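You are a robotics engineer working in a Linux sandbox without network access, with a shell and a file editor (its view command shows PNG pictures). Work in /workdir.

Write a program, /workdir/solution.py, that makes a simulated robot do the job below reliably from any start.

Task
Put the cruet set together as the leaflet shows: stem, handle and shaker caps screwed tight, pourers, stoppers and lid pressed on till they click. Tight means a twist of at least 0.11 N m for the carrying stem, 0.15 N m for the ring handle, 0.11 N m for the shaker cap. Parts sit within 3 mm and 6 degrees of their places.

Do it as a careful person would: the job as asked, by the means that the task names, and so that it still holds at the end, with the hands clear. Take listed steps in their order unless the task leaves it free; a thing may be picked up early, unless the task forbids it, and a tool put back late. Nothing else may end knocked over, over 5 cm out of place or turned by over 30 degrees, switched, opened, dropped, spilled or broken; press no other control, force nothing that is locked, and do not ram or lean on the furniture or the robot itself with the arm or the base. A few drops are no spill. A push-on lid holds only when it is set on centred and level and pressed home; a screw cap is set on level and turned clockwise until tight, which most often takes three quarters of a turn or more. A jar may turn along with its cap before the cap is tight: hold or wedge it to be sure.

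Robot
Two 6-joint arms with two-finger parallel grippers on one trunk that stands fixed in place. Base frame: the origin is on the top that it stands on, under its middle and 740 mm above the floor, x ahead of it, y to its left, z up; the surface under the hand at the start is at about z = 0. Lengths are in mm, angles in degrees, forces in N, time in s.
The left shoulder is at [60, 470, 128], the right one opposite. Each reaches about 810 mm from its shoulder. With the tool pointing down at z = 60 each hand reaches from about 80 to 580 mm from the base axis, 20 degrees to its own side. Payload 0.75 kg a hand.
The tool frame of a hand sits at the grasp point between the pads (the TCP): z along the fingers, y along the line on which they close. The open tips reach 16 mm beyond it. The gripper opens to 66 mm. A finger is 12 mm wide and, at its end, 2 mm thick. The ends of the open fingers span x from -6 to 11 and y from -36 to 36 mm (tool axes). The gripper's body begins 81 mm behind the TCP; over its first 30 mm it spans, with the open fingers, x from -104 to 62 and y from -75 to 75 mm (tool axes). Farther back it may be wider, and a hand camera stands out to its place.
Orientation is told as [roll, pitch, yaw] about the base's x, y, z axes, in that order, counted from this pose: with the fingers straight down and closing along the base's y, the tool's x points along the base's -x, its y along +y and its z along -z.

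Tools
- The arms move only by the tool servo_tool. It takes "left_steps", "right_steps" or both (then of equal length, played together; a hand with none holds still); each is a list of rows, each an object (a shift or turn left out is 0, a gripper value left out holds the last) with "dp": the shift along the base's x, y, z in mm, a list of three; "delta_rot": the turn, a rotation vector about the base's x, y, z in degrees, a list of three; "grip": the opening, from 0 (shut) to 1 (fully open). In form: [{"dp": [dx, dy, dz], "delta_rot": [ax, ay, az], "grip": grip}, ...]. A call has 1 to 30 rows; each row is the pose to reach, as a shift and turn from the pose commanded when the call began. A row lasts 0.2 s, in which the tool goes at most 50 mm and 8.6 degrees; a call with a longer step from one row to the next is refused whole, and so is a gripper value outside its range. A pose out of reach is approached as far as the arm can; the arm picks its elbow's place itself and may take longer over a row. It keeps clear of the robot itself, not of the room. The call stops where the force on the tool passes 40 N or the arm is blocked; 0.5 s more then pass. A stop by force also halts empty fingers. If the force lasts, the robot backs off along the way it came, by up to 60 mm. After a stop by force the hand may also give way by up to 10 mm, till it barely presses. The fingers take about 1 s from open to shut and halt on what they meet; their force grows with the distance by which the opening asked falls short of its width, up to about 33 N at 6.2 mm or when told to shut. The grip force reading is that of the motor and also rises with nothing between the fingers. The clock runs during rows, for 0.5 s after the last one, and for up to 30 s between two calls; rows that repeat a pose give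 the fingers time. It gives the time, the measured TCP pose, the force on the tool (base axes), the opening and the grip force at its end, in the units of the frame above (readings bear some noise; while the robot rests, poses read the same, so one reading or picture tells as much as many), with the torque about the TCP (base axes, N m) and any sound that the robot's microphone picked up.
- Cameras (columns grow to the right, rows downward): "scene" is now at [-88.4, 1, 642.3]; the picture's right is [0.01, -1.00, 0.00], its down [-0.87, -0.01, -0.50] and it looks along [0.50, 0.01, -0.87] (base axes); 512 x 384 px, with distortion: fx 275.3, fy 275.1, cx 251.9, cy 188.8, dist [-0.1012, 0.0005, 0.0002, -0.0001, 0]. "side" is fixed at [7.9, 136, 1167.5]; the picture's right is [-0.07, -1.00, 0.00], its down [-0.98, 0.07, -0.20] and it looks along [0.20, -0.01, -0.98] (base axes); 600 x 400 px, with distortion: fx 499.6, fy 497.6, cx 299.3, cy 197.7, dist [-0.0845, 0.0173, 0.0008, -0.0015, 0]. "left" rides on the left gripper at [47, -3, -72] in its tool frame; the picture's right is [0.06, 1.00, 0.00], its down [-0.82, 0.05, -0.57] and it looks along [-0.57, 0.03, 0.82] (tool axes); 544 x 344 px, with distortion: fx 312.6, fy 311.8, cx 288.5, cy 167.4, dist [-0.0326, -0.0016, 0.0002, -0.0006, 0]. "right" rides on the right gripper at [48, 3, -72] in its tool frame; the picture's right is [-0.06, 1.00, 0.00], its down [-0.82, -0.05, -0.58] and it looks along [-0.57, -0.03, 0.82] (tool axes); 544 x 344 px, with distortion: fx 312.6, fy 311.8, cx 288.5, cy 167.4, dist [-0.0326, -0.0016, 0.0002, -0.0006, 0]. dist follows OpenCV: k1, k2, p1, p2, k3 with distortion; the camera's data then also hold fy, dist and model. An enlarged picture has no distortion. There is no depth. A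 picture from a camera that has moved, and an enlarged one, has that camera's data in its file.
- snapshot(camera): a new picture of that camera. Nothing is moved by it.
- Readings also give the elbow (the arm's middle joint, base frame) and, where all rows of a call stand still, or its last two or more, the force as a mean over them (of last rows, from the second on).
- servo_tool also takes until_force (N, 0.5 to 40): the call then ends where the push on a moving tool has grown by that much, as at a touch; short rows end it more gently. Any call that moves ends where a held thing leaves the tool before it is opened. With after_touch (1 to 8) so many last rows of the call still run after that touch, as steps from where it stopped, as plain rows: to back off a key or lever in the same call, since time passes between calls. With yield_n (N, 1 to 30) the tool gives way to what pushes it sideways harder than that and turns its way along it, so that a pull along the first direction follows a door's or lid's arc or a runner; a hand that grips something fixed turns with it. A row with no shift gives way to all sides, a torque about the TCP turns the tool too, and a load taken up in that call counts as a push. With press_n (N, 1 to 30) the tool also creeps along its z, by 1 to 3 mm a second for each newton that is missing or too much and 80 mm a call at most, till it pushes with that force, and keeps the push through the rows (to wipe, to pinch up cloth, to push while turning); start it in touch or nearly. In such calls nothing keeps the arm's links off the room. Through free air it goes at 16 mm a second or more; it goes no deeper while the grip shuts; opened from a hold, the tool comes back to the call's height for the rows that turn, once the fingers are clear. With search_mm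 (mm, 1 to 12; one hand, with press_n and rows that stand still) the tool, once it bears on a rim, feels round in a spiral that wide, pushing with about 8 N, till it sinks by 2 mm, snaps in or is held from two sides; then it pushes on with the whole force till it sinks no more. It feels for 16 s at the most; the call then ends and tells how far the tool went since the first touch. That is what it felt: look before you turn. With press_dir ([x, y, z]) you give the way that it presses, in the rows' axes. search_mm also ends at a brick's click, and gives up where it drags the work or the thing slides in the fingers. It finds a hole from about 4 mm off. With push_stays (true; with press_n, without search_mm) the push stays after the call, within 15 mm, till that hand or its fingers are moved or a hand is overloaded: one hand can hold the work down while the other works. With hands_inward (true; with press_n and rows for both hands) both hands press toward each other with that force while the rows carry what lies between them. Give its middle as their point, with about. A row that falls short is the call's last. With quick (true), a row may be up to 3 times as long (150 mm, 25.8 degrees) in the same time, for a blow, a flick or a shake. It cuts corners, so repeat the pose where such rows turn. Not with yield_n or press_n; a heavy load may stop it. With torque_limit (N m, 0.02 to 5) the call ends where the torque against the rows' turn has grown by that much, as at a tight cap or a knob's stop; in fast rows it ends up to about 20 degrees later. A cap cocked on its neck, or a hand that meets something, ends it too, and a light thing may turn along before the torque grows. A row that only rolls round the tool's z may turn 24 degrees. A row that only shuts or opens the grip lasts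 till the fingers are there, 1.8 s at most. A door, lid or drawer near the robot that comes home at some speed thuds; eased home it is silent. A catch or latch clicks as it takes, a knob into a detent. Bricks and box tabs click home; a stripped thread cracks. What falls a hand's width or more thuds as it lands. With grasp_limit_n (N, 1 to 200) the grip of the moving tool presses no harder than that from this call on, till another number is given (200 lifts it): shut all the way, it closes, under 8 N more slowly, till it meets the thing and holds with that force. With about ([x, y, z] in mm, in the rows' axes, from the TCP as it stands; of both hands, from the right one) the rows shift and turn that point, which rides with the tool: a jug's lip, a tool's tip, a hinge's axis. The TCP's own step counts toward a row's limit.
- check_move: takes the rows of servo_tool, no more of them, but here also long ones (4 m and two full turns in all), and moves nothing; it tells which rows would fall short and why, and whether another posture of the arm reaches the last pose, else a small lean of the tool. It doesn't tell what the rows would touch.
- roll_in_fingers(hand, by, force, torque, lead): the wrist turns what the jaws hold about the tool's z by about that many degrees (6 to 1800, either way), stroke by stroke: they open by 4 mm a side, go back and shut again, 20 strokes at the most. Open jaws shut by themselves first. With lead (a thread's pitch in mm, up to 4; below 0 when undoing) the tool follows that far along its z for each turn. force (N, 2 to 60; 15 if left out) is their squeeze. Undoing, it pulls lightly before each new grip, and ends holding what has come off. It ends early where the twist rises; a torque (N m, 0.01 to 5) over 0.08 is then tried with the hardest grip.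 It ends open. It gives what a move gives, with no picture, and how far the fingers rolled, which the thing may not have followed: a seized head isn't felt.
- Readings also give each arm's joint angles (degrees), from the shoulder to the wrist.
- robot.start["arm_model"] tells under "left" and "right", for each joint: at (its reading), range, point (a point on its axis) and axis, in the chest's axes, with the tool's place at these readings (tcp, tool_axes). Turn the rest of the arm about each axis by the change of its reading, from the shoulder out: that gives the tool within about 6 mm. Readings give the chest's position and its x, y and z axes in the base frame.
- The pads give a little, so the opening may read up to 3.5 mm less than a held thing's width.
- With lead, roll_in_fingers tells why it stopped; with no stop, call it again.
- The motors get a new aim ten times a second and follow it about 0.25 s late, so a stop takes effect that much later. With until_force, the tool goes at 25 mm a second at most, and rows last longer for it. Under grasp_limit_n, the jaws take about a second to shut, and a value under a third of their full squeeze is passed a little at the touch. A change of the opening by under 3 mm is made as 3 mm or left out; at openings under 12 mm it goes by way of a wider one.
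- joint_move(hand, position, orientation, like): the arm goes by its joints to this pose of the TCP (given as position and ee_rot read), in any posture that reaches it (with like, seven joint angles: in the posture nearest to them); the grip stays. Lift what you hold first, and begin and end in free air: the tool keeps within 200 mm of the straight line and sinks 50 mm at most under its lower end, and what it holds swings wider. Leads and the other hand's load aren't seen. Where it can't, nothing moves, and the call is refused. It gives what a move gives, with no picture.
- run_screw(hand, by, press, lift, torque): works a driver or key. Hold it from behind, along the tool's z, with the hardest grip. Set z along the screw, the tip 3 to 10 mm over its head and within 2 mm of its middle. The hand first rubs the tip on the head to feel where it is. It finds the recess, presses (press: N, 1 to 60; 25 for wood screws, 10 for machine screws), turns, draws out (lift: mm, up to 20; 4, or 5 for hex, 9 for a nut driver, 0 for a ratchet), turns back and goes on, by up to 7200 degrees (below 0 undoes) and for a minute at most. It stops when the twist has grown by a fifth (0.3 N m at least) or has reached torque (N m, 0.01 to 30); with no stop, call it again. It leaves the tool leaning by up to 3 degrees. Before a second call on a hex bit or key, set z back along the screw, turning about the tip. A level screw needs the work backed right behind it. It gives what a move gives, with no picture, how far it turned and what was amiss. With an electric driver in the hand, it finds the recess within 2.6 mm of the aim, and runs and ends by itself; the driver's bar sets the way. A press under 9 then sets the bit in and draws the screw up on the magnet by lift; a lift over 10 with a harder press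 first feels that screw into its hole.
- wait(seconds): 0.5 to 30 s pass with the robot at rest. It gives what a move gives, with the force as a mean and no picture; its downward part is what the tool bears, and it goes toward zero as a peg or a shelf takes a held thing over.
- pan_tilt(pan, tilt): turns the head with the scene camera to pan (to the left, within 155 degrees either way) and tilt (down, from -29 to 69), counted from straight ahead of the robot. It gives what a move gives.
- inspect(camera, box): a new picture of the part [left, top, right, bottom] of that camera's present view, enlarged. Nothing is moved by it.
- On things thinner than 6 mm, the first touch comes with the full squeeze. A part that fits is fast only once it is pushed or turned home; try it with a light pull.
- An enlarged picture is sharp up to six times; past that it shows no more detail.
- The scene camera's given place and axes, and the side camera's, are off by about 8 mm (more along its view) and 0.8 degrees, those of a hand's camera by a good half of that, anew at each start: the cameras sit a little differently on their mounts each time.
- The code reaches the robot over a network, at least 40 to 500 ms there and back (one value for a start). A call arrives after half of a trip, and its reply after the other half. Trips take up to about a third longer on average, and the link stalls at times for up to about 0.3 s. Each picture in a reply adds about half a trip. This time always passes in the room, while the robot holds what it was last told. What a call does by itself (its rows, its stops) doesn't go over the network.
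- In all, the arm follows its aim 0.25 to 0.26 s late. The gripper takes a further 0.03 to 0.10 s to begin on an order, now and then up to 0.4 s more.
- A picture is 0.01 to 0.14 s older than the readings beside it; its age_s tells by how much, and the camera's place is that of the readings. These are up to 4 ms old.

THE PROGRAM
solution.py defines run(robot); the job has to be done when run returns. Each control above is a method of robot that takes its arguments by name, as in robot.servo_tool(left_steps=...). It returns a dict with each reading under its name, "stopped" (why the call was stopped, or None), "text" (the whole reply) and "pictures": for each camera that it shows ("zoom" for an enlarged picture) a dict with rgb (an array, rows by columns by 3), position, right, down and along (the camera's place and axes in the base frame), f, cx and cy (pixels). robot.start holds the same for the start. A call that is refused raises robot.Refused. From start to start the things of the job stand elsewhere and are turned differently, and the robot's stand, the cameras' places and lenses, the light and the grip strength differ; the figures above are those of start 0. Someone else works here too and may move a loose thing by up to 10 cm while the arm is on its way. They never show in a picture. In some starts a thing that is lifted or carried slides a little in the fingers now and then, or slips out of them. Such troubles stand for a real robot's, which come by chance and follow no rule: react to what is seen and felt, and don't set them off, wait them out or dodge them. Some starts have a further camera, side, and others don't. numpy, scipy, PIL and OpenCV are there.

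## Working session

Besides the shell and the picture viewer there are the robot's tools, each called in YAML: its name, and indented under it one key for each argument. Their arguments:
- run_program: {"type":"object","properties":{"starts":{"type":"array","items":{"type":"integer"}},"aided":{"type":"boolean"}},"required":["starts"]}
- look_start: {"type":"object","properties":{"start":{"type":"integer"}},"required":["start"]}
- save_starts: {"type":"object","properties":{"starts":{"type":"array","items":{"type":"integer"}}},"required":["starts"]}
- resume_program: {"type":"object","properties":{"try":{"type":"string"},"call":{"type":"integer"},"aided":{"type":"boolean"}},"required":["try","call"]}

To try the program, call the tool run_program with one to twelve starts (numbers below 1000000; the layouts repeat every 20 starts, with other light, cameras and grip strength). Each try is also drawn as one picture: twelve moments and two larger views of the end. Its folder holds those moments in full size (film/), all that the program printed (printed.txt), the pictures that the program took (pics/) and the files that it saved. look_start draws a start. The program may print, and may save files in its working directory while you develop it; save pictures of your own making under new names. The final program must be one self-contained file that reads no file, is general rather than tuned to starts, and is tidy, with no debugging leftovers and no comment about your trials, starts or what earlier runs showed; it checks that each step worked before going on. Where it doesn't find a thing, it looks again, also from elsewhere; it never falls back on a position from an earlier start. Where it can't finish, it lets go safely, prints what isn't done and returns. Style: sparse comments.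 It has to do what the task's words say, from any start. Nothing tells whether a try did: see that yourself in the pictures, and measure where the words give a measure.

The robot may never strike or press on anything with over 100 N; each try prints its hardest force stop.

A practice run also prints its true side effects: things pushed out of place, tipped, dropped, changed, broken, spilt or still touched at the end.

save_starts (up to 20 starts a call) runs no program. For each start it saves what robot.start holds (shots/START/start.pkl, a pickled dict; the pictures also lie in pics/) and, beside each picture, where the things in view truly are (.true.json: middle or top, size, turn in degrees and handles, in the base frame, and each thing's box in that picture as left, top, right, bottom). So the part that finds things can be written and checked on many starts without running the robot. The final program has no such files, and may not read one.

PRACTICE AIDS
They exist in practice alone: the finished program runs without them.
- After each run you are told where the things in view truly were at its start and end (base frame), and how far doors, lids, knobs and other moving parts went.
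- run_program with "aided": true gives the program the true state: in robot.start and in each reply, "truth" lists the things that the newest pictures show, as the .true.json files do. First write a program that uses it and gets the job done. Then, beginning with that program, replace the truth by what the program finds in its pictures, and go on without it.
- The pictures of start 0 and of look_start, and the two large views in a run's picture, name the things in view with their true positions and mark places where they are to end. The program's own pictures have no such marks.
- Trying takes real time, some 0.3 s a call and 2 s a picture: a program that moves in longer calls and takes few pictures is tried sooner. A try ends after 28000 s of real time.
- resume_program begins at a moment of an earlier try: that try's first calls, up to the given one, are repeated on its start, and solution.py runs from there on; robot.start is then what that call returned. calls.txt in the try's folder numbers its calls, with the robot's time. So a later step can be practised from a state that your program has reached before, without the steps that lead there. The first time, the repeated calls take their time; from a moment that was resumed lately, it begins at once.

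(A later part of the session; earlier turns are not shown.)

```bash
cd /workdir; cat src/job.py
```

```text
# ---------------------------------------------------------------- keeping track of the table

STEPS = [  # part, kind, tint, base; its height on the base when home, and when it first meets the mouth
    ('stem', STEM, 'steel', 'block', BLOCK_TOP, 46.0),
    ('oil cruet', OIL, 'green', 'block', POCKET_FLOOR, BLOCK_TOP),
    ('vinegar cruet', VINEGAR, 'red', 'block', POCKET_FLOOR, BLOCK_TOP),
    ('oil pourer', OIL_POURER, 'green', 'oil cruet', 93.0, 105.0),
    ('vinegar pourer', VINEGAR_POURER, 'red', 'vinegar cruet', 80.0, 92.0),
    ('oil stopper', OIL_STOPPER, 'green', 'oil pourer', 23.1, 37.3),
    ('vinegar stopper', VINEGAR_STOPPER, 'red', 'vinegar pourer', 23.1, 37.3),
    ('salt shaker', SHAKER, 'white', 'block', POCKET_FLOOR, BLOCK_TOP),
    ('pepper shaker', SHAKER, 'black', 'block', POCKET_FLOOR, BLOCK_TOP),
    ('salt cap', CAP, 'grey', 'salt shaker', 52.5, 62.0),
    ('pepper cap', CAP, 'grey', 'pepper shaker', 52.5, 62.0),
    ('pot', POT, 'blue', 'block', POCKET_FLOOR, BLOCK_TOP),
    ('lid', LID, 'wood', 'pot', 62.0, 70.0),
    ('ring', RING, 'steel', 'stem', 120.0, 130.0)]
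THREADS = {STEM: (1440, 0.11), CAP: (540, 0.11), RING: (1440, 0.15)}  # length in degrees, twist when tight
PUSH_FITS = (*POURERS, *STOPPERS, LID)
HOVER, BORDER = 24, 20
POSTURES = [  # roll, lean and distance of a hand's camera in the calibration views
    (0, 0, 290), (-70, -20, 260), (-140, 15, 270), (0, -35, 240), (70, 10, 260), (140, 25, 290)]
CLEARINGS = [(60, 0, 0), (400, 0, 0), (200, 130, 0), (200, -130, 0), (300, 400, 0), (300, -400, 0)]


class Seat:
    """Where a part belongs on its base, and how deep it goes in or on from the first touch."""

    def __init__(self, base, place, depth):
        self.base, self.place, self.depth = base, place, depth

    @property
    def pose(self):
        return self.base.pose @ self.place


class Bench:
    """The things on the table as last seen, and the cameras and arms that look at them."""

    def __init__(self, robot):
        self.robot = robot
        self.arms = [Arm(robot, hand) for hand in SIDE]
        self.head_error, self.earlier, self.setbacks = np.eye(4), None, 0
        self.block = Thing('block', BLOCK, 'wood')
        self.trays = [Thing('tray', TRAY, 'white') for _ in SIDE]
        self.cups = [Thing('cup', CUP, 'pale') for _ in SIDE]
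        self.parts = {}
        for name, kind, tint, base, height, mouth in STEPS:
            part = self.parts[name] = Thing(name, kind, tint)
            place = frame([*SEATS.get(name, (0, 0)), height])
            part.seat = Seat(self.parts.get(base, self.block), place, mouth - height)

    def things(self):
        return [t for t in (self.block, *self.trays, *self.parts.values(), *self.cups) if t.pose is not None]

    def move_block(self, T):
        self.block.pose = T
        for part in self.parts.values():
            if part.base:
                part.pose = part.base.pose @ part.place

    def far_edge(self):
        return max([apply(t.pose, sheet(*(BLOCK_HALF if t is self.block else TRAY_HALF), 0))[:, 0].max()
                    for t in self.things() if t.kind in (BLOCK, TRAY)], default=480.0)

    def room(self, *skip):
        """The table and what stands on it; a lost part may be anywhere, and the leaflet leans behind the trays."""
        skip = [*skip, *(arm.load for arm in self.arms)]
        strays = [t.middle[0] + 30 for t in self.things() if t.held_before]
        far = np.clip(max(strays, default=0), self.far_edge(), self.far_edge() + BORDER)
        floor = max([part.kind.height + TRAY_FLOOR for part in self.parts.values() if part.pose is None], default=-3)
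        behind = [(far + 500 + gap, 0, 0, 500, 2000, 0, top) for gap, top in ((15, 45), (40, 90), (65, 135), (90, 320))]
        prisms = [p for t in self.things() if t not in skip for p in t.prisms()]
        return Room(FIXTURES + prisms + behind + [(0, 0, 0, 2000, 2000, 0, floor)])

    def travel(self, arm, T):
        arm.anchor()
        arm.follow(route(self.room(), arm, T))

    def park(self, *arms):
        for arm in arms:
            state = state_of(arm.pose)
            lean = np.clip(state[5], -25, 25) if arm.load else 0
            T = frame_of([250, 540 * SIDE[arm.hand], 240, 20 * SIDE[arm.hand], 0, lean])
            if np.linalg.norm(state[:3] - T[:3, 3]) > 35:
                self.travel(arm, T)

    def make_way(self, arm):
        self.park(*(other for other in self.arms if other is not arm))

    def overview(self):
        self.park(*self.arms)
        view = panorama(self.robot)
        view.camera = self.head_error @ view.camera
        return view

    def survey(self, view):
        """Checks in the head camera's view that everything is where it was, and seeks what is not."""
        finder = Finder(view)
        for thing in (self.block, *self.trays):
            fit, poses = Fit(None, 0.0, 0), stances(thing.kind)
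            if thing.pose is not None:
                fit = finder.judge(thing, thing.pose, 8, self.things())
                poses = [T for T in poses if thing is not self.block or T[:3, 0] @ thing.pose[:3, 0] > 0]
            if fit.share < 0.7:
                fit = best_of(fit, finder.locate(thing, poses, (50, -480), (520, 480)))
            log('   survey', thing.name, round(fit.share, 2))
            if fit.share > 0.3:
                thing.pose = view.on_table(fit.pose)
                finder.accept(thing)
            elif thing is self.block:
                raise Setback('the block is not to be seen')
        self.move_block(self.block.pose)
        missing, held = [], [arm.load for arm in self.arms]
        for part in sorted(self.parts.values(), key=lambda p: (list(TINTS).index(p.tint), -p.kind.height)):
            if part not in held:
                fit = Fit(None, 0.0, 0) if part.pose is None else finder.judge(part, part.pose, 3, self.things())
                SHARES.append(f'{part.name[:3]}{part.name.split()[-1][:2]}={fit.share:.2f}')  # dev
                if fit.share < (GONE if part.done else SEEN):
                    missing.append(part)
                    continue
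                if not part.base:
                    part.pose = shifted(rested(part.kind, fit.pose), (part.pose - fit.pose)[2, 3] * Z)
                finder.accept(part)
        log('   survey', *SHARES); SHARES.clear()
        self.seek(finder, missing, SURE)
        self.seek(finder, [part for part in missing if not part.held_before], LIKELY)
        for cup, tray in zip(self.cups, self.trays):
            if tray.pose is not None:
                fit = finder.locate(cup, stances(CUP), tray.pose[:2, 3] - 90, tray.pose[:2, 3] + 90)
                cup.pose = rested(CUP, fit.pose) if fit.share > 0.55 else None
                log('   survey cup', round(fit.share, 2), fit.pose is not None and apply(inv(tray.pose), fit.pose[:3, 3]))
        self.earlier = self.earlier if self.earlier and self.setbacks else view
        finder.open *= changes(view, self.earlier)
        self.seek(finder, [part for part in missing if part.held_before and not part.done], LIKELY)

    def seek(self, finder, missing, least, low=(0, -560), high=(700, 560)):
        """Searches for parts in front of the leaflet; a match that need not be sure may also lie toppled or askew."""
        high = min(high[0], self.far_edge() + BORDER), high[1]
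        for part in sorted(missing, key=lambda part: part.done):
            if part not in finder.known:
                fits = [finder.locate(part, stances(part.kind, part.kind in TIPPY or least < SURE), low, high)]
                if least < SURE and self.setbacks:
                    fits.append(finder.locate(part, stances(part.kind, askew=True), low, high))
                fits += [finder.judge(part, shifted(part.seat.pose @ T, k * part.seat.depth * Z), 3)
                         for T in stances(part.kind) for k in (0, 0.4, 0.8) if part.held_before]
                fit = best_of(*fits)
                log('   seek', part.name, round(fit.share, 2), fit.pose is not None and (fit.pose[:3, 3], fit.pose[:3, 2]), TRUE(part, fit.pose))
                if fit.share > least:
                    part.pose, part.base, part.done = rested(part.kind, fit.pose), None, False
                    finder.accept(part)

    def peer(self, target, radius, *posture):
        """A view of the surroundings of a point by the hand on that side, if it can take one."""
        arm = self.arms[int(target[1] < 0)]
        T = lookout(self.room(), arm, target, *posture)
        if T is None or arm.load:
            return None
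        self.make_way(arm)
        self.travel(arm, T)
        arm.open_to(66)
        return arm.view(padded(target[None], radius))

    def look_around(self, part):
        """Searches the table with the hands' cameras for a part that the head does not see."""
        grid = np.array(list(itertools.product((140, 280, 400), (-420, -260, -80, 80, 260, 420), (0.0,))))
        for target in sorted(grid, key=lambda target: np.linalg.norm(target - part.last_at)):
            view = self.peer(target, 130, 0, 20, 300)
            if view:
                finder = Finder(view)
                for thing in self.things():
                    finder.accept(thing)
                for least in (SURE, LIKELY):
                    self.seek(finder, [part], least, target[:2] - 130, target[:2] + 130)
                if part.pose is not None:
                    return
        part.not_at.clear()
        raise Setback(f'the {part.name} is not to be found')

    def spot(self, part):
        return np.r_[part.middle[:2], ground(part.middle[None], self.things())]

    def study(self, part):
        """Tells from several sides how a fallen part lies."""
        kind, screen = part.kind, screens(part, part.pose, self.things())
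        views = [self.peer(part.middle, kind.height / 2 + 30, roll, -10, 200) for roll in (0, 115, -115)]
        views = [view for view in views if view]
        poses = [shifted(T, self.spot(part)) for T in (*stances(kind, True, True), *tumbles(kind, 120, 12))]
        evidence, T = scrutinise(views, kind, [part.pose] + poses, screen)
        log('STUDY', part.name, STUDIED(self, part, views), round(evidence), round(angle(T[:3, 2], Z)), TRUE(part, T))
        if evidence < 25 * max(len(views), 2):
            part.not_at += [part.middle] * bool(evidence < 15 * len(views))
            part.lose()
            raise Setback(f'the {part.name} is not where it was seen')
        part.pose = rested(kind, T)

    def calibrate(self):
        """Finds each arm's joint offsets, and the block's place, from views of the block in varied postures."""
        seen, guess, x = [], self.block.pose, np.zeros(15)

        def block_at(x):
            return step_pose(guess, np.r_[x[12:14], 0, 0, 0, x[14]])

        def misfit(x):
            out = [x[:12] / np.tile([1, 0.7, 0.7, 2.5, 2, 3], 2), x[12:] / [8, 8, 1.5]]
            for k, q, camera, pose, weight in seen:
                truly = fk(self.arms[k].hand, q + x[6 * k:6 * k + 6]) @ self.arms[k].mount
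                out.append(weight @ pose_gap(camera @ inv(truly) @ block_at(x), pose))
            return np.concatenate(out)

        for k, arm in enumerate(self.arms):
            arm.find_mount()
            arm.open_to(66)
            for posture in POSTURES:
                T = lookout(self.room(), arm, apply(self.block.pose, BLOCK_TOP * Z), *posture)
                if T is None:
                    continue
                self.travel(arm, T)
                view = arm.view(padded(apply(self.block.pose, BLOCK.points), 25))
                fit = refine([view], BLOCK.shapes, self.block.pose, belief(20, 3), search=35)
                fit = refine([view], BLOCK.shapes, self.block.pose, belief(20, 3), start=fit.pose)
                if fit.share > SURE and fit.count > 80:
                    spread = np.linalg.inv(fit.information + 1e-6 * np.eye(6)) + np.diag([0.25] * 3 + [0.02] * 3)
                    seen.append((k, ik(arm.hand, arm.read), view.camera, fit.pose,
                                 np.linalg.inv(np.linalg.cholesky(spread))))
                    x = optimize.least_squares(misfit, x, loss='soft_l1', f_scale=1.5).x
                    self.arms[0].offsets, self.arms[1].offsets = x[:6], x[6:12]
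                    self.block.pose = block_at(x)
            self.park(arm)
            if sum(entry[0] == k for entry in seen) < 3:
                raise Setback(f'the {arm.hand} camera has too few views of the block')
        log('CALIBRATED', len(seen), x, np.abs(misfit(x)).max(), TRUE(self.block))

    def prepare(self):
        """Finds the things, and brings the arms and the head camera into agreement about them."""
        self.robot.pan_tilt(pan=0, tilt=60)
        view = self.overview()
        self.survey(view)
        before = refine([view], BLOCK.shapes, self.block.pose, belief(12, [1, 1, 8])).pose
        self.calibrate()
        view = self.overview()
        after = refine([view], BLOCK.shapes, before, belief(12, [1, 1, 8]))
        if after.share < 0.5 or np.linalg.norm(view.project(after.pose[:3, 3]) - view.project(before[:3, 3])) > 2:
            raise Setback('the block was moved while the arms were being calibrated')
        change = self.block.pose @ inv(after.pose)
        self.head_error, view.camera = change @ self.head_error, change @ view.camera
        for thing in (*self.trays, *self.parts.values()):
            thing.pose = None
        self.survey(view)
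        salt, pepper, first, second = pairs = [part for part in self.parts.values() if part.kind in (SHAKER, CAP)]
        if all(part.pose is not None for part in pairs):
            if (first.middle - second.middle) @ (salt.middle - pepper.middle) < 0:
                first.pose, second.pose = second.pose, first.pose

    def examine(self, arm, thing, search=10.0, about=None, others=()):
        """Fits a thing that is not in the hand to a new picture, from its pose and from any others given."""
        kind, guesses = thing.kind, []
        if kind is RING and not stance(thing.pose):
            others = [thing.pose @ standing([0, 0, 0], yaw) for yaw in (-32, -16, 16, 32)]
        for T in (thing.pose, *others):
            pivot = (apply(T, kind.height / 2 * Z) if about is None else about) - T[:3, 3]
            tilt = 0.5 if abs(T[2, 2]) > 0.97 else 4
            guesses.append((T, belief([6, 6, 1.5 if thing.base else 2.5], [tilt, tilt, 8 + 2 * tilt], pivot=pivot)))
        view = arm.view(padded(apply(thing.pose, kind.points), search + 3))
        fit = best_fit(view, kind, guesses, screens(thing, thing.pose, self.things()), search)
        if thing.tint == 'white':
            fit.share /= 1 - 0.8 * view.glare(kind.shapes, fit.pose)
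        return fit

    def examine_load(self, arm, knocked=False):
        """Fits the held thing to a new picture; it may have slid between the pads, or swung when it was knocked."""
        part = arm.load
        view = arm.view(padded(apply(part.pose, part.kind.points), 8))
< truncated lines 276-531 >
..., 4))
        log('   above', (part.pose - put @ arm.in_hand)[:3, 3])
        for height in (depth - 2.5, depth - 5, depth - 7.5, -2):
            arm.glide(here, shifted(put, height * Z), stride=3)
            here, left = shifted(put, height * Z), part.pose[2, 3] - floor
            if left > depth - 2.7 and left - height > (3.2 if part.kind.height > 60 else 4.7):
                break
        log('   peck', round(height - depth, 1), (part.pose - put @ arm.in_hand)[:3, 3], 'mouth', round(depth, 1))
        tool = arm.pose
        if left < min(6, depth - 3.5):
            arm.command([arm.aim_for(tool, force=2)] * 2)
            return None
        arm.glide(here, shifted(put, (depth + clear) * Z))
        self.examine_load(arm, knocked=True)
        return (tool @ arm.in_hand)[:3, 3]

    def insert(self, arm):
        """Carries the held part over its seat and feels it into the mouth, allowing for the hand's drift."""
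        part, seat = arm.load, arm.load.seat
        self.examine_load(arm)
        cost, put = self.best_put(self.room(), arm, part, arm.in_hand, seat.pose)
        if cost == np.inf:
            self.put_down(arm)
            raise Setback(f'the {part.name} cannot be brought to its place as it is held')
        self.approach(arm, put, (seat.depth + HOVER) * Z)
        self.examine_load(arm)
        arm.heard.clear()
        stops, drift = np.zeros((0, 3)), np.zeros(3)
        for k in range(24):
            if k % 3 == 0:
                hover = shifted(put, (seat.depth + HOVER) * Z)
                aside = vantage(self.room(), arm, seat, hover, self.things())
                if np.any(aside != hover):
                    arm.glide(hover, aside, stride=10)
                goal = self.sight(arm, seat.base, seat.place[:3, 3])
                if part.kind is CAP:
                    goal[2, 3] = seat.pose[2, 3]
                if np.any(aside != hover):
                    arm.glide(aside, hover, stride=10)
            put = seating(arm.in_hand, goal, put, 90 if part.kind is SHAKER else 1)
            if strain(arm.hand, put) == np.inf or body_clearance(self.room(), arm.hand, put) < 2:
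                raise Setback(f'the {part.name} has shifted too far in the fingers')
            nudge = likeliest(stops - goal[:3, 3], 2 + 2 * self.setbacks) - drift
            log('   aim', nudge, drift, goal[:3, 3])
            stop = self.peck(arm, shifted(put, nudge), HOVER if k % 3 == 2 else 12)
            if stop is None:
                break
            stops = np.vstack([stops, stop])
            drift += (np.clip(stop - goal[:3, 3] - nudge, -3, 3) * [1, 1, 0] - drift) / (k + 2)
        else:
            raise Setback(f'the {part.name} does not go into its place')
        log('   seated', part.name, 'pecks', k + 1, nudge[:2], part.pose[:3, 3] - goal[:3, 3], part.pose[:3, 2])
        yaw = bearing((inv(seat.pose) @ part.pose)[:, 0]) if part.kind.period else 0
        proud = np.clip(part.pose[2, 3] - goal[2, 3], 0, seat.depth - 3) if part.kind not in VESSELS else 0
        part.base, part.place = seat.base, seat.place @ standing(proud * Z, yaw)
        self.let_go(arm, part, part.kind.width + 2 * PLAY)
        part.snapped = bool(arm.heard & {'snap', 'click'})
        self.move_block(self.block.pose)
        fit = self.examine(arm, part, search=5)
        off = fit.pose[:3, 3] - goal[:3, 3]
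        log('   placed', part.name, round(fit.share, 2), off, TRUE(part, fit.pose), TRUE(seat.base))
        if fit.share > SEEN and (np.hypot(off[0], off[1]) > 5 or off[2] > max(seat.depth / 2, 8)):
            part.pose, part.base = rested(part.kind, fit.pose), None
            raise Setback(f'the {part.name} does not sit in its place')
        if fit.share < SEEN:
            raise Setback(f'the {part.name} is not where it was put')

    def swing(self, room, arm, part, hold, lean):
        """The widest range of headings, from high to low, through which a hand can turn on a part."""
        upright = standing(part.pose[:3, 3])
        best, run = [], []
        for heading in bearing(upright[:3, 3] - shoulder(arm.hand)) + np.arange(150, -151, -10):
            T = upright @ grasp(hold, heading, lean)
            free = (strain(arm.hand, shifted(T, 12 * Z)) < 6 and body_clearance(room, arm.hand, T) > 9
                    and room.clearance(apply(T, finger_points(self.gape(part)))) > 2.5)
            run = run + [heading] if free else []
            best = max(best, run, key=len)
        return (best[0], best[-1]) if best else (0, 0)

    def gape(self, part):
        return 62 if part.kind is RING else part.kind.width + 2 * PLAY

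    def plan_turning(self, part):
        """The arm, its lean, its range of headings for each hold, and the tool frame by which it comes and goes.

        The ring is held by its foot; where that leaves less than a half turn, across its hoop in between.
        """
        room, kind, best = self.room(part), part.kind, (np.inf,)
        for lean, arm in itertools.product((0, -8, 8, -15, 15, -22, 22, -29), self.arms):
            cost = (lean / 5) ** 2 + np.linalg.norm(part.middle - shoulder(arm.hand)) / 200
            if cost > best[0] or not fits_in_hand(kind, lean):
                continue
            ranges = {kind: self.swing(room, arm, part, kind, lean)}
            (high, low), least = ranges[kind], 40
            width = high - low
            if kind is RING and width < 200:
                top, bottom = ranges[HOOP] = self.swing(room, arm, part, HOOP, lean)
                width, least = min(high - bottom, top - low, top - bottom + 20) - 20, 80
            if width < least:
                continue
            leans = [lean + more for more in (0, -10, -20) if fits_in_hand(kind, lean + more)]
            doors = [standing(part.pose[:3, 3]) @ grasp(kind, heading, other)
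                     for heading in np.arange(low, high + 1, 20) for other in leans]
            entry, door = cheapest([(awkwardness(room, arm.hand, T, self.gape(part), way_out(kind, part.pose, T))
                                     + ((state_of(T)[5] - lean) / 12) ** 2, T) for T in doors])
            best = cheapest([best, (cost + 400 / width + entry / 3 + self.whim(door), arm, lean, ranges, door)])
        if best[0] == np.inf:
            raise Setback(f'neither hand has room to turn the {part.name}')
        log('SCREW', part.name, round(best[0], 1), best[1].hand, best[2], np.round(list(best[3].values())).tolist(), state_of(best[4]))
        return best[1:]

    def screw(self, part):
        """Turns a part in strokes, and in small steps toward the thread's end, till its twist has risen enough."""
        kind, (thread, tight) = part.kind, THREADS[part.kind]
        arm, lean, ranges, door = self.plan_turning(part)

        def tool(height, heading, lean):
            R = turn(heading * Z) @ turn(lean * Y) @ DOWN
            return frame(part.pose[:3, 3] + height * Z - R @ PAD, R)

        def advance(degrees):
            part.place = part.place @ standing([0, 0, 0], -degrees * (kind is RING))
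            part.place[2, 3] = part.seat.place[2, 3] + 4 * max(0, 1 - part.turned / thread)
            self.move_block(self.block.pose)

        def look():
            found = self.sight(arm, part, kind.grip_height * Z)
            advance(-bearing((inv(part.pose) @ found)[:, 0]))
            log('   look', found[:3, 3] - kind.grip_height * Z, round(bearing(found[:, 0])), TRUE(part), TRUE(self.block))

        def shift_to(goal):
            arm.open_to(self.gape(part))
            arm.anchor()
            if arm.play([tool(*state) for state in np.linspace(here, goal, 2 + int(max(abs(goal - here)) / 8))]):
                raise Setback(f'the {arm.hand} hand was stopped')
            return goal

        def stroke_from(hold):
            high, low = ranges[hold]
            start = high - (high - bearing(part.pose[:, 0]) - 90 * (hold is HOOP)) % 180 if kind is RING else high
            return low - start, hold, start

        middle, (heading, _, tilt) = np.mean(ranges[kind]), state_of(door)[3:]
        here = entry = np.array([kind.grip_height, middle + wrap(heading - middle), tilt])
        self.approach(arm, door, way_out(kind, part.pose, door))
        arm.open_to(min(self.gape(part) + 20, 66))
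        look()
        self.descend(arm, part, tool(*here), self.gape(part))
        arm.heard.clear()
        wary, limit = False, max(thread, part.turned) + 400
        while part.turned < limit and not part.done and 'crack' not in arm.heard:
            room_left, hold, start = cheapest(map(stroke_from, ranges))
            if room_left > -10:
                break
            here = shift_to(np.array([hold.grip_height, start, lean]))
            with contextlib.suppress(Setback):
                look()
            if np.linalg.norm(apply(arm.pose, PAD) - apply(tool(*here), PAD)) > 1.2:
                arm.settle(tool(*here), PAD, within=1.0)
            self.grip(arm, part, hold.width)
            while here[1] > ranges[hold][1] + 4 and part.turned < limit and not part.done:
                free = 0 if wary else thread - 70 - part.turned
                step = min(here[1] - ranges[hold][1], max(min(free, 100), 6))
                headings = np.linspace(here[1], here[1] - step, 2 + int(step / 7.5))[1:]
                stop = arm.command([arm.aim_for(tool(here[0], h, lean), force=2) for h in headings], torque_limit=0.3)
                gone = step - wrap(state_of(arm.pose)[3] - headings[-1]) if stop else step
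                here, part.turned = here - [0, gone, 0], part.turned + gone
                advance(gone)
                if not stop:
                    (part.idle if step > 20 else part.twists).append(arm.twist)
                part.done = is_tight(part.twists, part.idle, tight, stop)
                log('   stroke', round(gone), round(part.turned), 'twist', round(arm.twist, 2), apply(arm.pose, PAD) - apply(tool(*here), PAD), stop or '')
                if stop:
                    wary = True
                    break
        here = shift_to(entry)
        self.let_go(arm, part, self.gape(part))
        with contextlib.suppress(Setback):
            look()
        log('TIGHT', round(part.turned), round(100 * np.median(part.idle + [0.13])), round(100 * max(part.twists, default=0)))
        if not part.done:
            raise Setback(f'the {part.name} does not get tight')

    def press(self, part):
        """Presses a part home with the fingertips, harder and harder till it snaps in."""
        kind = part.kind
        top, opening = (23.1, 13) if kind in POURERS else (kind.height, 0)
        room, rise, best = self.room(part), (kind.height - top + 24) * Z, (np.inf,)
        for lean, arm in itertools.product((0, -5, 5, -10, 10, -15, 15, -20, 20, -25, 25), self.arms):
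            for spin in range(0, 360, 15) if (lean / 6) ** 2 < best[0] else ():
                R = turn(spin * Z) @ turn(lean * Y) @ DOWN
                T = frame(apply(part.pose, top * Z) - R @ NAIL, R)
                cost = awkwardness(room, arm.hand, T, opening, rise) + (lean / 6) ** 2 + self.whim(T)
                best = cheapest([best, (cost, arm, T)])
        if best[0] == np.inf:
            raise Setback(f'neither hand can press on the {part.name}')
        _, arm, T = best
        log('PRESS', part.name, round(best[0], 1), arm.hand, state_of(T)[3:])
        self.approach(arm, T, rise)
        arm.open_to(kind.width + 20)
        T = shifted(T, self.sight(arm, part, top * Z)[:3, 3] - apply(T, NAIL))
        arm.open_to(opening)
        above = shifted(T, rise - 19 * Z)
        arm.settle(above, NAIL, [7], within=1.0)
        arm.heard.clear()
        arm.glide(above, T)
        for force in range(5, 60, 5):
            stop = arm.command([arm.aim_for(T, force - less) for less in (3, 1.5, 0)])
            log('   press', force, pose_gap(arm.pose, T), arm.reply[arm.hand + '_contact_force'], stop or '', arm.heard or '')
            if stop or arm.heard:
                break
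        if not stop:
            arm.command([arm.aim_for(T, force * share) for share in (0.6, 0.3, 0)])
        arm.glide(T, shifted(T, rise), stride=8)
        if not arm.heard & {'snap', 'click'}:
            raise Setback(f'the {part.name} has not clicked')
        part.snapped, part.place[2, 3] = True, part.seat.place[2, 3]

    def mount(self, part):
        self.survey(self.overview())
        for lost in self.parts.values():
            if lost.pose is None:
                self.look_around(lost)
        if not part.base:
            self.insert(next((arm for arm in self.arms if arm.load), None) or self.fetch(part))
        if part.kind in THREADS:
            self.screw(part)
        if part.kind in PUSH_FITS and not part.snapped:
            self.press(part)
        part.done = True

    def withdraw(self, keep):
        """Takes the hands up and out of the way; what they hold is put back unless it is to be kept."""
        for arm in self.arms:
            if arm.load:
                arm.shut()
            elif arm.width < 56 and arm.reply[arm.hand + '_grip_force'] > 5:
                arm.open_to(arm.width + 2 * PLAY + 1)
            arm.anchor()
            here = arm.pose
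            ways = [rise * Z for rise in (70, 45, 20) if strain(arm.hand, shifted(here, rise * Z)) < np.inf]
            if ways and self.room().clearance(apply(here, finger_points(arm.width)) - 20 * Z) < 25:
                arm.glide(here, shifted(here, ways[0]), stride=10)
            if arm.load and not keep:
                self.put_down(arm)
        self.park(*self.arms)

    def persist(self, step, *arguments):
        """Tries a step several times; tells whether it worked."""
        self.failed.clear()
        for self.setbacks in range(18):
            try:
                if self.setbacks:
                    self.withdraw(keep=self.setbacks % 3 > 0)
                step(*arguments)
                return True
            except (Setback, self.robot.Refused) as setback:
                print(f'Setback: {setback}')
                self.failed.append(self.latest)
                log('SETBACK', setback)
        return False

    def assemble(self):
        """Mounts the parts in their order, till a last look finds them all in place."""
        for _ in range(2 * len(self.parts)):
            if all(part.done for part in self.parts.values()):
                self.persist(lambda: self.survey(self.overview()))
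            part = next((part for part in self.parts.values() if not part.done), None)
            if part: checkpoint(self, part.name.replace(' ', '_'))  # dev
            if part is None or not self.persist(self.mount, part):
                return


def run(robot):
    job = Job(robot)
    if job.persist(job.prepare):
        job.assemble()
    job.persist(job.withdraw, False)
    undone = [name for name, part in job.parts.items() if not part.done]
    print('Not done: ' + ', '.join(undone) if undone else 'The cruet set is put together.')
```

```bash
cd /workdir; sed -n 276,532p src/job.py
```

```text
        tool, best = arm.pose, SEEN
        T = tool @ arm.in_hand
        pad = apply(tool, PAD) - T[:3, 3]
        slid, both = (belief([3, 0.4, 3], [swing / 5, swing, 1.5], tool[:3, :3], pad) for swing in (0.4, 4))
        swung = both + belief([0.3, 0.3, 99], 99, pivot=pad)
        for prior, search, handicap in ((swung if knocked else slid, 0, 0), (slid, 7, 0.03), (both, 7, 0.05)):
            fit = best_fit(view, part.kind, [(T, prior)], (), search)
            if fit.share - handicap > best:
                best, arm.in_hand, part.pose = fit.share - handicap, inv(tool) @ fit.pose, fit.pose

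    def sight(self, arm, thing, point, search=7.0):
        """Where a point of the set truly is, as a frame; the whole set is then taken to be shifted alike."""
        fit = self.examine(arm, thing, search, about=apply(thing.pose, point))
        found = standing(apply(fit.pose, point), bearing(fit.pose[:, 0]))
        if fit.share < SEEN or (thing is self.block and abs(found[2, 3] - point[2]) > 5):
            raise Setback(f'the {thing.name} is not where it was seen')
        T = shifted(self.block.pose, (found[:3, 3] - apply(thing.pose, point)) * [1, 1, 0])
        self.move_block(spun(T, bearing((inv(T) @ found)[:, 0]), found[:3, 3]) if thing is self.block else T)
        return found


# ---------------------------------------------------------------- the job

def likeliest(stops, spread):
    """How far from where it is seen a mouth most likely is, given where and how low its rim has been met."""
    offsets = np.mgrid[-5:5.1:0.25, -5:5.1:0.25, :1].reshape(3, -1).T
    apart = np.linalg.norm((offsets[:, None] - stops)[..., :2], axis=2)
    heights = stops[:, 2] - 0.4 * np.minimum(apart, 3)
    heights -= heights.sum(1, keepdims=True) / max(len(stops), 1)
    odds = (1 - 0.9 * np.exp(-apart ** 2 / 1.6)) / (1 + 2 * heights ** 2)
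    return offsets[np.argmax(odds.prod(1) / (1 + (offsets ** 2).sum(1) / spread) ** 2.5)]


def is_tight(twists, idle, needed, stopped):
    """Whether the twist has risen well past what is needed; where the pads slip, a smaller margin has to do."""
    if len(twists) < 2:
        return False
    rise = np.array(twists) - np.median(idle + [0.13, 0.13])
    steady = (rise[1:] + rise[:-1]) / 2
    wanted = 0 if stopped else 0.26 - 0.008 * np.sum(steady > 0.06)
    return steady.max() > max(wanted, needed + 0.04) or rise[-1] > 0.35


class Job(Bench):

    def __init__(self, robot):
        super().__init__(robot)
        self.chance, self.failed = np.random.default_rng(1), []
        self.origin, self.latest = None, np.eye(4)

    def whim(self, T):
        """A cost at random, and for tool frames like those that have failed, so that another way is tried."""
        alike = sum(np.all(np.abs(T - U) < [0.4, 0.4, 0.4, 25]) for U in self.failed)
        return self.chance.uniform(0, 3 * min(self.setbacks, 6)) + 5 * alike

    def approach(self, arm, T, way):
        """Brings a hand to the start of its way to a tool frame."""
        self.latest = T
        self.make_way(arm)
        self.travel(arm, shifted(T, way))

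    def best_take(self, room, arm, kind, pose, lean, roll):
        options = []
        for spin, cost in grip_spins(kind, pose):
            grip = grasp(kind, spin, lean, roll)
            T, opening = pose @ grip, pinch(kind, inv(grip))[1] + 2 * PLAY
            options.append((cost + awkwardness(room, arm.hand, T, opening, way_out(kind, pose, T)) + self.whim(T), T))
        return cheapest(options)

    def best_put(self, room, arm, part, in_hand, goal):
        """The best tool frame for bringing a held part to a goal; the ring is to lie along the block."""
        kind, options, opening = part.kind, [], pinch(part.kind, in_hand)[1] + 2 * PLAY
        seated = np.allclose(goal, part.seat.pose)
        on_stem, rise = kind is RING and seated, part.seat.depth + HOVER if seated else 30
        level = -bearing(in_hand[1]) * (abs(in_hand[1, 2]) < 0.7)
        for spin in (level, level + 180) if stance(goal) else range(0, 360, 15 if on_stem else kind.period or 15):
            pose = goal @ standing([0, 0, 0], spin - 4 * on_stem)
            T = pose @ inv(in_hand)
            cost = awkwardness(room, arm.hand, T, opening, way_out(kind, pose, T), rise * Z)
            options.append((cost + self.whim(T) + 20 * (on_stem and spin % 180 > 0), T))
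        return cheapest(options)

    def plan_carrying(self, room, part, start, goal, most=np.inf):
        """The cost, arm and tool frame of the best way to take a part from one pose to another."""
        best = (most, None, None)
        for (cost, lean, roll), arm in itertools.product(grip_leans(part.kind, start, goal), self.arms):
            if cost < best[0] and max(np.linalg.norm(T[:3, 3] - shoulder(arm.hand)) for T in (start, goal)) < 780:
                first, take = self.best_take(room, arm, part.kind, start, lean, roll)
                if cost + first < best[0]:
                    second = self.best_put(room, arm, part, inv(take) @ start, goal)[0]
                    best = cheapest([best, (cost + first + second, arm, take)])
        return best

    def stopovers(self, room, part, start):
        """Poses in which a part could be set down in free space, as it is or more upright."""
        spots = np.array([(x, y, 0.0) for x in range(100, 480, 20) for y in range(-400, 401, 20)])
        spots = spots[np.hypot(spots[:, 0] - 60, np.abs(spots[:, 1]) - 470) > 240]
        spots[:, 2] = ground(spots, self.things())
        pegs = [(*apply(t.pose, peg)[:2], 0, 0, 0, 5, 20) for t in self.trays if t.pose is not None for peg in PEGS]
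        around = Room([p for p in room.prisms if p[6] > TRAY_FLOOR] + pegs)
        spots = spots[around.gaps(spots * [1, 1, 0]) > 29]
        poses = [T for T in stances(part.kind, True) if stance(T) == 1 and stance(start)]
        poses = poses[::1 + len(poses) // 10] + stances(part.kind)[::2] * (stance(start) < 2)
        for target in (start[:3, 3], *CLEARINGS):
            for spot in sorted(spots, key=lambda spot: np.linalg.norm(spot - target))[:1]:
                yield from (shifted(T, spot) for T in poses if around.clearance(apply(T, part.kind.points) + spot) > 6)

    def choose(self, part, toll):
        """The arm and tool frame that take a part, and where it is first set down if that saves more than the toll."""
        room, seat = self.room(part), part.seat.pose
        best = (*self.plan_carrying(room, part, part.pose, seat), None)
        direct = best[0]  # dev
        for stop in self.stopovers(room, part, part.pose) if best[0] > toll + 4 else ():
            second, arm, _ = self.plan_carrying(room, part, stop, seat, min(best[0] - toll, 35))
            if arm or stance(part.pose):
                second = second if arm else 60 if stance(stop) < stance(part.pose) else 90
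                first, arm, take = self.plan_carrying(room, part, part.pose, stop, best[0] - toll - second)
                best = (first + second + toll, arm, take, stop) if arm else best
        if best[1]: log('CHOOSE', part.name, best[1].hand, round(best[0], 1), round(direct, 1), round(angle(-best[2][:3, 2], part.pose[:3, 2])), state_of(best[2]), 'ends' * int(abs(best[2][:3, 1] @ part.pose[:3, 2]) > .7), best[3] is not None and (best[3][:3, 3], best[3][:3, 2]))  # dev
        return best[1:]

    def descend(self, arm, part, take, opening):
        """Brings the open fingers from above a part to either side of it."""
        out = way_out(part.kind, part.pose, take)
        arm.open_to(opening)
        miss = arm.settle(take, PAD, (np.linalg.norm(out) - 12, 5), unit(out), within=1.3)
        if np.linalg.norm(miss) > 4:
            raise Setback(f'the fingers do not get down to the {part.name}')

    def grip(self, arm, part, width):
        arm.shut()
        if abs(arm.width - width + 1.5) > 3.5:
            raise Setback(f'the {part.name} is not between the fingers')

    def let_go(self, arm, part, opening):
        """Opens the fingers and draws them clear."""
        here, arm.load = arm.pose, None
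        arm.open_to(opening)
        arm.glide(here, shifted(here, way_out(part.kind, part.pose, here)), stride=10)

    def inspect(self, arm, part):
        """Finds a loose part anew from close by; tells whether it was about where it was taken to be."""
        kind, before = part.kind, part.pose
        arm.open_to(min(kind.width + 30, 66))
        others = [shifted(T, self.spot(part)) for T in stances(kind, True, self.setbacks > 0) if kind in TIPPY]
        fit = self.examine(arm, part, others=others)
        if fit.share < SEEN:
            part.not_at += [part.middle] * (fit.share < GONE or self.setbacks > 1)
            part.lose()
            raise Setback(f'the {part.name} is not where it was seen')
        T = fit.pose
        if part.held_before and kind not in TIPPY:
            views, screen = [arm.view(padded(apply(T, kind.points), 8))], screens(part, T, self.things())
            ends = [weigh(views, kind, U, screen)[0] for U in (T, flipped(kind, T))]
            log('   ends', ends)
            T = flipped(kind, T) if ends[1] > ends[0] + 4 else T
        part.pose = rested(kind, T)
        if part.pose[2, 2] > 0.97 and not kind.period:
            part.pose = standing(part.pose[:3, 3], bearing(before[:, 0]))
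        log('   found', pose_gap(part.pose, before), TRUE(part))
        return np.abs(pose_gap(part.pose, before) / [12, 12, 12, 15, 15, 15]).max() < 1

    def pick_up(self, arm, part, take):
        height, width = pinch(part.kind, inv(take) @ part.pose)
        part.misses += 1
        self.descend(arm, part, take, width + 2 * PLAY)
        self.grip(arm, part, width)
        in_hand = inv(arm.pose) @ part.pose
        in_hand[1, 3] -= apply(in_hand, height * Z)[1]
        self.origin, part.turned, part.twists, part.snapped, part.held_before = part.pose, 0.0, [], False, True
        arm.load, arm.in_hand, part.misses = part, in_hand, 0
        part.not_at.clear()
        self.examine_load(arm)
        arm.glide(take, shifted(take, 30 * Z), stride=5)

    def put_down(self, arm, goal=None):
        """Sets the held part down at a goal, or else at the handiest free spot."""
        part, room = arm.load, self.room()
        self.examine_load(arm)
        cost, put = (np.inf, None) if goal is None else self.best_put(room, arm, part, arm.in_hand, goal)
        if cost == np.inf:
            cost, put, goal = cheapest([(*self.best_put(room, arm, part, arm.in_hand, T), T)
                                        for T in self.stopovers(room, part, self.origin)] + [(np.inf, None, None)])
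        if cost == np.inf:
            put, goal = self.origin @ inv(arm.in_hand), self.origin
        self.approach(arm, put, 30 * Z)
        self.examine_load(arm)
        put = seating(arm.in_hand, goal, put)
        if arm.settle(shifted(put, 4 * Z), arm.in_hand[:3, 3], [12], within=1.5)[2] > 3:
            raise Setback(f'the {part.name} does not get down to the table')
        arm.glide(shifted(put, 4 * Z), shifted(put, -1.5 * Z), stride=2)
        self.let_go(arm, part, pinch(part.kind, arm.in_hand)[1] + 2 * PLAY)
        part.pose = rested(part.kind, put @ arm.in_hand)

    def shove(self, part):
        """Pushes a part toward free space with the shut fingertips, or drags the ring there by its hoop."""
        room, all_around, best = self.room(part), self.room(), (np.inf,)
        points, hoop = apply(part.pose, part.kind.points), apply(part.pose, HOOP.grip_height * Z)
        sides = Room([p for p in room.prisms if p[6] > TRAY_FLOOR])
        attitudes = [turn(spin * Z) @ turn(lean * Y) @ DOWN for spin in range(0, 360, 45) for lean in (0, -20, 20)]
        for way in (turn(heading * Z) @ X for heading in range(0, 360, 20)):
            gaps = [sides.clearance(points + k * way) for k in range(0, 121, 10)]
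            if min(gaps[:5]) < min(gaps[0], 2) - 2:
                continue
            reach = min(np.linalg.norm(part.middle + 40 * way - shoulder(hand)) for hand in SIDE)
            cost = abs(reach - 400) / 20 - (gaps[4] + np.mean(gaps)) / 3
            behind = (part.middle - points)[np.abs((part.middle - points) @ np.cross(Z, way)) < 12] @ way
            back = part.middle - (behind.max(initial=0) + 15) * way
            tips = [(cost, back - 2 * Z, all_around), (cost + 2, back + 6 * Z, all_around)]
            tips += [(cost - 5, hoop - 3 * Z, room)] * bool(part.kind is RING and abs(part.pose[2, 1]) > 0.85)
            for (cost, tip, near), arm, R in itertools.product(tips, self.arms, attitudes):
                T = frame(tip - R @ NAIL, R)
                effort = awkwardness(near, arm.hand, T, 0, 60 * Z) + self.whim(T)
                if cost + effort < best[0]:
                    effort += max(awkwardness(room, arm.hand, shifted(T, k * way), 0, 60 * Z) for k in (15, 30, 45))
                    best = cheapest([best, (cost + effort, arm, T, way)])
        if best[0] < np.inf:
            _, arm, T, way = best
            log('SHOVE', part.name, round(best[0], 1), arm.hand, state_of(T), way)
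            self.approach(arm, T, 60 * Z)
            arm.open_to(0)
            if arm.settle(T, NAIL, [15], within=2)[2] < 5:
                part.misses, part.held_before = 0, True
                part.lose()
                arm.play([shifted(T, k * way) for k in range(5, 46, 5)], until_force=22)

    def fetch(self, part):
        """Picks a part up so that it can be brought to its seat; returns the arm that holds it."""
        if part.held_before or (stance(part.pose) and part.kind not in TIPPY):
            self.study(part)
        toll = 9
        for _ in range(7):
            (arm, take, stopover), planned = self.choose(part, toll), part.pose
            if (not arm or part.misses > 2) and (part.held_before or stance(planned)):
                self.shove(part)
            if not arm or part.pose is None:
                break
            self.approach(arm, take, way_out(part.kind, planned, take))
            near, take = self.inspect(arm, part), part.pose @ inv(planned) @ take
            opening = pinch(part.kind, inv(take) @ part.pose)[1] + 2 * PLAY
            if near and self.room(part).clearance(apply(take, finger_points(opening))) > -2:
                self.pick_up(arm, part, take)
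                if stopover is None:
                    return arm
                self.put_down(arm, stopover)
                toll += 8
        raise Setback(f'no hold is found on the {part.name}')

    def peck(self, arm, put, clear):
        """Lowers the held part from over the mouth to its seat; if it meets the rim, lifts it and tells where.

        A tall part is pressed only lightly, or it would swing between the pads.
        """
        part, depth = arm.load, arm.load.seat.depth
        floor, here = (put @ arm.in_hand)[2, 3], shifted(put, (depth + 4) * Z)
        arm.settle(here, arm.in_hand[:3, 3], (4,) if part.pose[2, 3] < floor + depth + 18 else (9, 4))
        log('   above', (part.pose - put @ arm.in_hand)[:3, 3])
```

```bash
cd /workdir; cat src/arm.py; head -c 1500 runs/040_start418/calls.txt; echo; grep -n -i "stop" runs/040_start418/calls.txt | cut -c1-260 | head -40
```

```text
# ---------------------------------------------------------------- cameras and arms

class Setback(Exception):
    """A step did not work out and has to be begun again."""


def enlarge(robot, name, camera, points):
    """A picture of the part of a camera's view that holds the given points."""
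    lens = robot.start['pictures'][name]
    size = np.array(lens['rgb'].shape[1::-1], float)
    c = apply(inv(camera), points)
    xy = np.clip(c[:, :2] / np.maximum(c[:, 2:], 10), -1.1, 1.1)
    uv = xy * (1 + lens['dist'][0] * (xy ** 2).sum(1, keepdims=True)) * lens['f'] + [lens['cx'], lens['cy']]
    low, high = np.clip(uv.min(0), 0, size), np.clip(uv.max(0), 0, size)
    half = size / 2 * np.clip(max((high - low) / size), 0.35, 1)
    centre = np.clip((low + high) / 2, half, size - half)
    box = np.clip(np.round(np.r_[centre - half, centre + half]), 0, np.r_[size, size])
    return robot.inspect(camera=name, box=[int(b) for b in box])['pictures']['zoom']


def padded(points, margin):
    return np.concatenate([points + s * margin * axis for s in (-1, 1) for axis in (X, Y)])


def between(hand, a, b, stride, swing):
    """Tool frames along the line from one set of joint angles (left out) to another, in steps no longer than given."""
    rough = [fk(hand, q) for q in np.linspace(a, b, 6)]
    gaps = np.array([pose_gap(T, U) for T, U in zip(rough, rough[1:])]).reshape(-1, 2, 3)
    n = int(5 * (np.linalg.norm(gaps, axis=2) / [stride, swing]).max()) + 1
    return [fk(hand, q) for q in np.linspace(a, b, n + 1)[1:]]


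class Arm:
    """One arm. Its poses are true ones: the readings, corrected by the calibrated joint offsets.

    The joints sag under the arm's weight and lag in friction, and the commanded pose, aim, allows for both:
    drive tells from -1 to 1 which way each joint is being moved, and trim is the sag learnt on the spot.
    """

    GIVE = np.array([0.3, 0.18, 0.18, 0.5, 0.5, 0.5])  # degrees for each N m

    def __init__(self, robot, hand):
        self.robot, self.hand = robot, hand
        self.offsets, self.drive, self.trim = np.zeros((3, 6))
        self.load = self.in_hand = None
        self.heard = set()
        self.note({**robot.start, 'text': ''})
        self.aim, self.adrift = self.aim_for(self.pose), True
        self.nominal = self.mount = inv(self.read) @ camera_frame(robot.start['pictures'][hand])

    def note(self, reply):
        self.reply, self.read = reply, read_pose(reply, self.hand)
        self.width, self.joints = reply[self.hand + '_width'], ik(self.hand, self.read)
        self.heard.update(sound for sound in ('snap', 'click', 'crack') if sound in reply['text'])
        if self.load:
            self.load.pose = self.pose @ self.in_hand

    @property
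    def pose(self):
        return fk(self.hand, ik(self.hand, self.read) + self.offsets)

    def aim_for(self, T, force=0.0):
        """The next command on a path: it brings the tool to a frame, where it bears down with a force."""
        q, reach = ik(self.hand, T), np.linalg.norm(span(self.hand, T)[:2])
        levers = np.array([(fk(self.hand, q + 0.01 * e) - fk(self.hand, q))[2, 3] for e in np.eye(6)]) if force else 0
        q = q - self.offsets - self.GIVE * force * levers / np.radians(0.01) / 1000
        self.drive, self.joints = np.clip(self.drive + (q - self.joints) / 0.04, -1, 1), q
        sag, lag = [0, 0.0023 * reach, 0.57, 0, 0, 0], [0.23, 0.0012 * reach, 0.35, 0.11, 0.06, 0.25]
        return fk(self.hand, q - self.trim - sag + self.drive * lag)

    def anchor(self):
        """Sets the command anew in free air, since a stop leaves it unknown."""
        if self.adrift:
            aim = self.aim_for(self.pose)
            rot = Rotation.from_matrix(aim[:3, :3] @ DOWN).as_euler('xyz', degrees=True)
            try:
                self.note(self.robot.joint_move(hand=self.hand, position=aim[:3, 3].tolist(), orientation=rot.tolist(),
                                                like=list(self.reply[self.hand + '_joint angles'])))
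                self.aim, self.adrift = aim, False
            except self.robot.Refused:
                pass

    def send(self, rows, **options):
        self.note(self.robot.servo_tool(**{self.hand + '_steps': rows}, **options))
        short = 'out of reach' in self.reply['text']
        if self.reply['stopped'] or short:
            self.aim, self.adrift = self.read, True
        if self.load and self.width < self.load.kind.width - 7:
            lost, self.load = self.load, None
            lost.lose()
            raise Setback(f'the {lost.name} has slipped out of the fingers')
        if short:
            raise Setback(f'the {self.hand} arm has fallen short')
        return self.reply['stopped']

    def command(self, aims, **options):
        """Runs through commanded frames; tells why it stopped early, if it did."""
        path = [self.aim]
        for T in aims:
            last, gap = path[-1], pose_gap(T, path[-1])
            n = int(max(np.linalg.norm(gap[:3]) / 45, np.linalg.norm(gap[3:]) / 8.2)) + 1
            path += [step_pose(last, gap * k / n) for k in range(1, n + 1)]
        for part in np.array_split(path[1:], 1 + (len(path) - 2) // 30):
            gaps = [pose_gap(T, self.aim).tolist() for T in part]
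            self.aim = part[-1]
            if self.send([{'dp': g[:3], 'delta_rot': g[3:]} for g in gaps], **options):
                return self.reply['stopped']
        return None

    def play(self, poses, **options):
        return self.command([self.aim_for(T) for T in poses], **options)

    def follow(self, postures):
        """Moves through free air along a path of joint angles, starting and ending gently."""
        path, self.trim = [fk(self.hand, postures[0])], np.zeros(6)
        path += [T for a, b in zip(postures, postures[1:]) for T in between(self.hand, a, b, 38.0, 7.5)]
        first, last = (step_pose(T, pose_gap(U, T) / 2) for T, U in (path[:2], path[-2:]))
        if self.play([first, *path[1:-1], last, path[-1], path[-1]]):
            raise Setback(f'the {self.hand} arm was stopped on its way')

    def glide(self, a, b, stride=4.0):
        """Moves straight from one tool frame to a nearby one."""
        gap = pose_gap(b, a)
        n = int(max(np.linalg.norm(gap[:3]) / stride, np.linalg.norm(gap[3:]) / 6)) + 1
        if self.play([step_pose(a, gap * min(k, n) / n) for k in range(1, n + 2)]):
            raise Setback(f'the {self.hand} hand was stopped')

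    def settle(self, T, point, gaps=(), way=Z, within=0.7):
        """Brings a point of the tool to where it lies at T, by way of halts at gaps before it; returns the miss."""
        here = self.pose
        for k, gap in enumerate((*gaps, 0, 0, 0, 0)):
            goal = shifted(T, gap * way)
            self.glide(here, goal, stride=4 + gap / 4 + np.linalg.norm((goal - here)[:3, 3]) / 8)
            here, miss = goal, apply(self.pose, point) - apply(goal, point)
            log('   settle', k, gap, miss)
            near = np.linalg.norm(miss * [1, 1, 0.5]) < within * (1 + 0.25 * (k - len(gaps)))
            if not gap and (near or (k and miss @ way > 4)):
                break
            error = wrap(ik(self.hand, self.pose) - ik(self.hand, goal))
            self.trim = np.clip(self.trim + (0.5 if k else 0.85) * error, -1.2, 1.2)
        return miss

    @property
    def twist(self):
        """The torque against a clockwise turn, with the wrist's own friction in it."""
        return -self.read[:3, 2] @ self.reply[self.hand + '_torque']

    def open_to(self, width):
        if abs(width - self.width) > 2:
            self.send([{'grip': float(np.clip(width / 66.0, 0, 1))}], grasp_limit_n=200)

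    def shut(self):
        self.send([{'grip': 0.0}] * 3, grasp_limit_n=200)

    def view_from(self, tool, picture, masked=True):
        """The view that a picture gives with the tool at a frame, but for what the fingers cover."""
        view, pts = View(picture, tool @ self.mount), finger_points(self.width, (TIP, -10, -50))
        for finger in (pts[pts[:, 1] >= 0], pts[pts[:, 1] <= 0]) if masked else ():
            uv = np.clip(view.project(apply(tool, finger)), -9000, 9000)
            cv2.fillConvexPoly(view.covered, cv2.convexHull(uv.astype(np.int32)), 1)
        view.covered = cv2.dilate(view.covered, np.ones((2 * int(view.f / 150) + 1,) * 2, np.uint8))
        return view

    def view(self, points, masked=True):
        picture = enlarge(self.robot, self.hand, self.pose @ self.mount, points)
        self.read = camera_frame(picture) @ inv(self.nominal)
        return self.view_from(self.pose, picture, masked)

    @property
    def outer_points(self):
        """Points on the fingers and on what they hold, in the tool's frame."""
        fingers = finger_points(self.width)
        return np.r_[fingers, apply(self.in_hand, self.load.kind.points)] if self.load else fingers

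    def find_mount(self):
        """Finds where the camera really sits from the fingers in its picture."""
        for width in (40, 30, 52):
            self.open_to(width)
            tool = self.pose
            view = self.view(apply(tool, padded(finger_points(self.width, (TIP, -15)), 6)), masked=False)
            view.camera = self.nominal
            starts = [frame(d * self.nominal[:3, 2]) for d in range(-24, 25, 4)]
            fit = best_of(*(refine([view], [Fingers(self.width)], np.eye(4), belief(8, 0.5), search=14, start=T)
                            for T in starts))
            if fit.share > 0.8:
                self.mount = inv(fit.pose) @ self.nominal
                return
        raise Setback(f'the {self.hand} camera does not show its fingers')
1 1.2 s pan_tilt
2 2.1 s joint_move
3 4.5 s servo_tool
4 5.4 s joint_move
5 10.9 s servo_tool
6 11.0 s inspect
7 11.2 s inspect
8 11.3 s inspect
9 11.5 s inspect
10 11.7 s inspect
11 11.9 s inspect
12 40.4 s servo_tool
13 40.5 s inspect
14 42.4 s servo_tool
15 47.5 s servo_tool
16 47.6 s inspect
17 51.2 s servo_tool
18 51.3 s inspect
19 55.0 s servo_tool
20 55.2 s inspect
21 60.6 s servo_tool
22 60.7 s inspect
23 64.4 s servo_tool
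24 64.5 s inspect
25 68.2 s servo_tool
26 68.3 s inspect
27 73.6 s servo_tool
28 74.8 s servo_tool
29 75.0 s inspect
30 76.8 s servo_tool
31 81.9 s servo_tool
32 82.0 s inspect
33 85.6 s servo_tool
34 85.8 s inspect
35 89.6 s servo_tool
36 89.7 s inspect
37 95.3 s servo_tool
38 95.4 s inspect
39 99.3 s servo_tool
40 99.4 s inspect
41 103.1 s servo_tool
42 103.2 s inspect
43 107.5 s servo_tool
44 111.4 s servo_tool
45 111.5 s inspect
46 111.7 s inspect
47 111.8 s inspect
48 112.0 s inspect
49 112.2 s inspect
50 112.4 s inspect
51 138.5 s inspect
52 138.6 s inspect
53 138.8 s inspect
54 139.0 s inspect
55 139.2 s inspect
56 139.3 s inspect
57 147.4 s servo_tool
58 148.4 s servo_tool
59 148.6 s inspect
60 151.1 s servo_tool
61 152.2 s servo_tool
62 154.2 s servo_tool
63 155.5 s servo_tool
64 156.9 s servo_tool
65 157.0 s inspect
66 161.5 s servo_tool
67 161.6 s inspect
68 165.2 s servo_tool
69 165.4 s inspect
70 165.9 s inspect
71 167.2 s servo_tool
72 168.4 s servo_tool
73 169.4 s servo_tool
74 170.8 s servo_tool
75 171.8 s servo_tool
76 172.9 s servo
```

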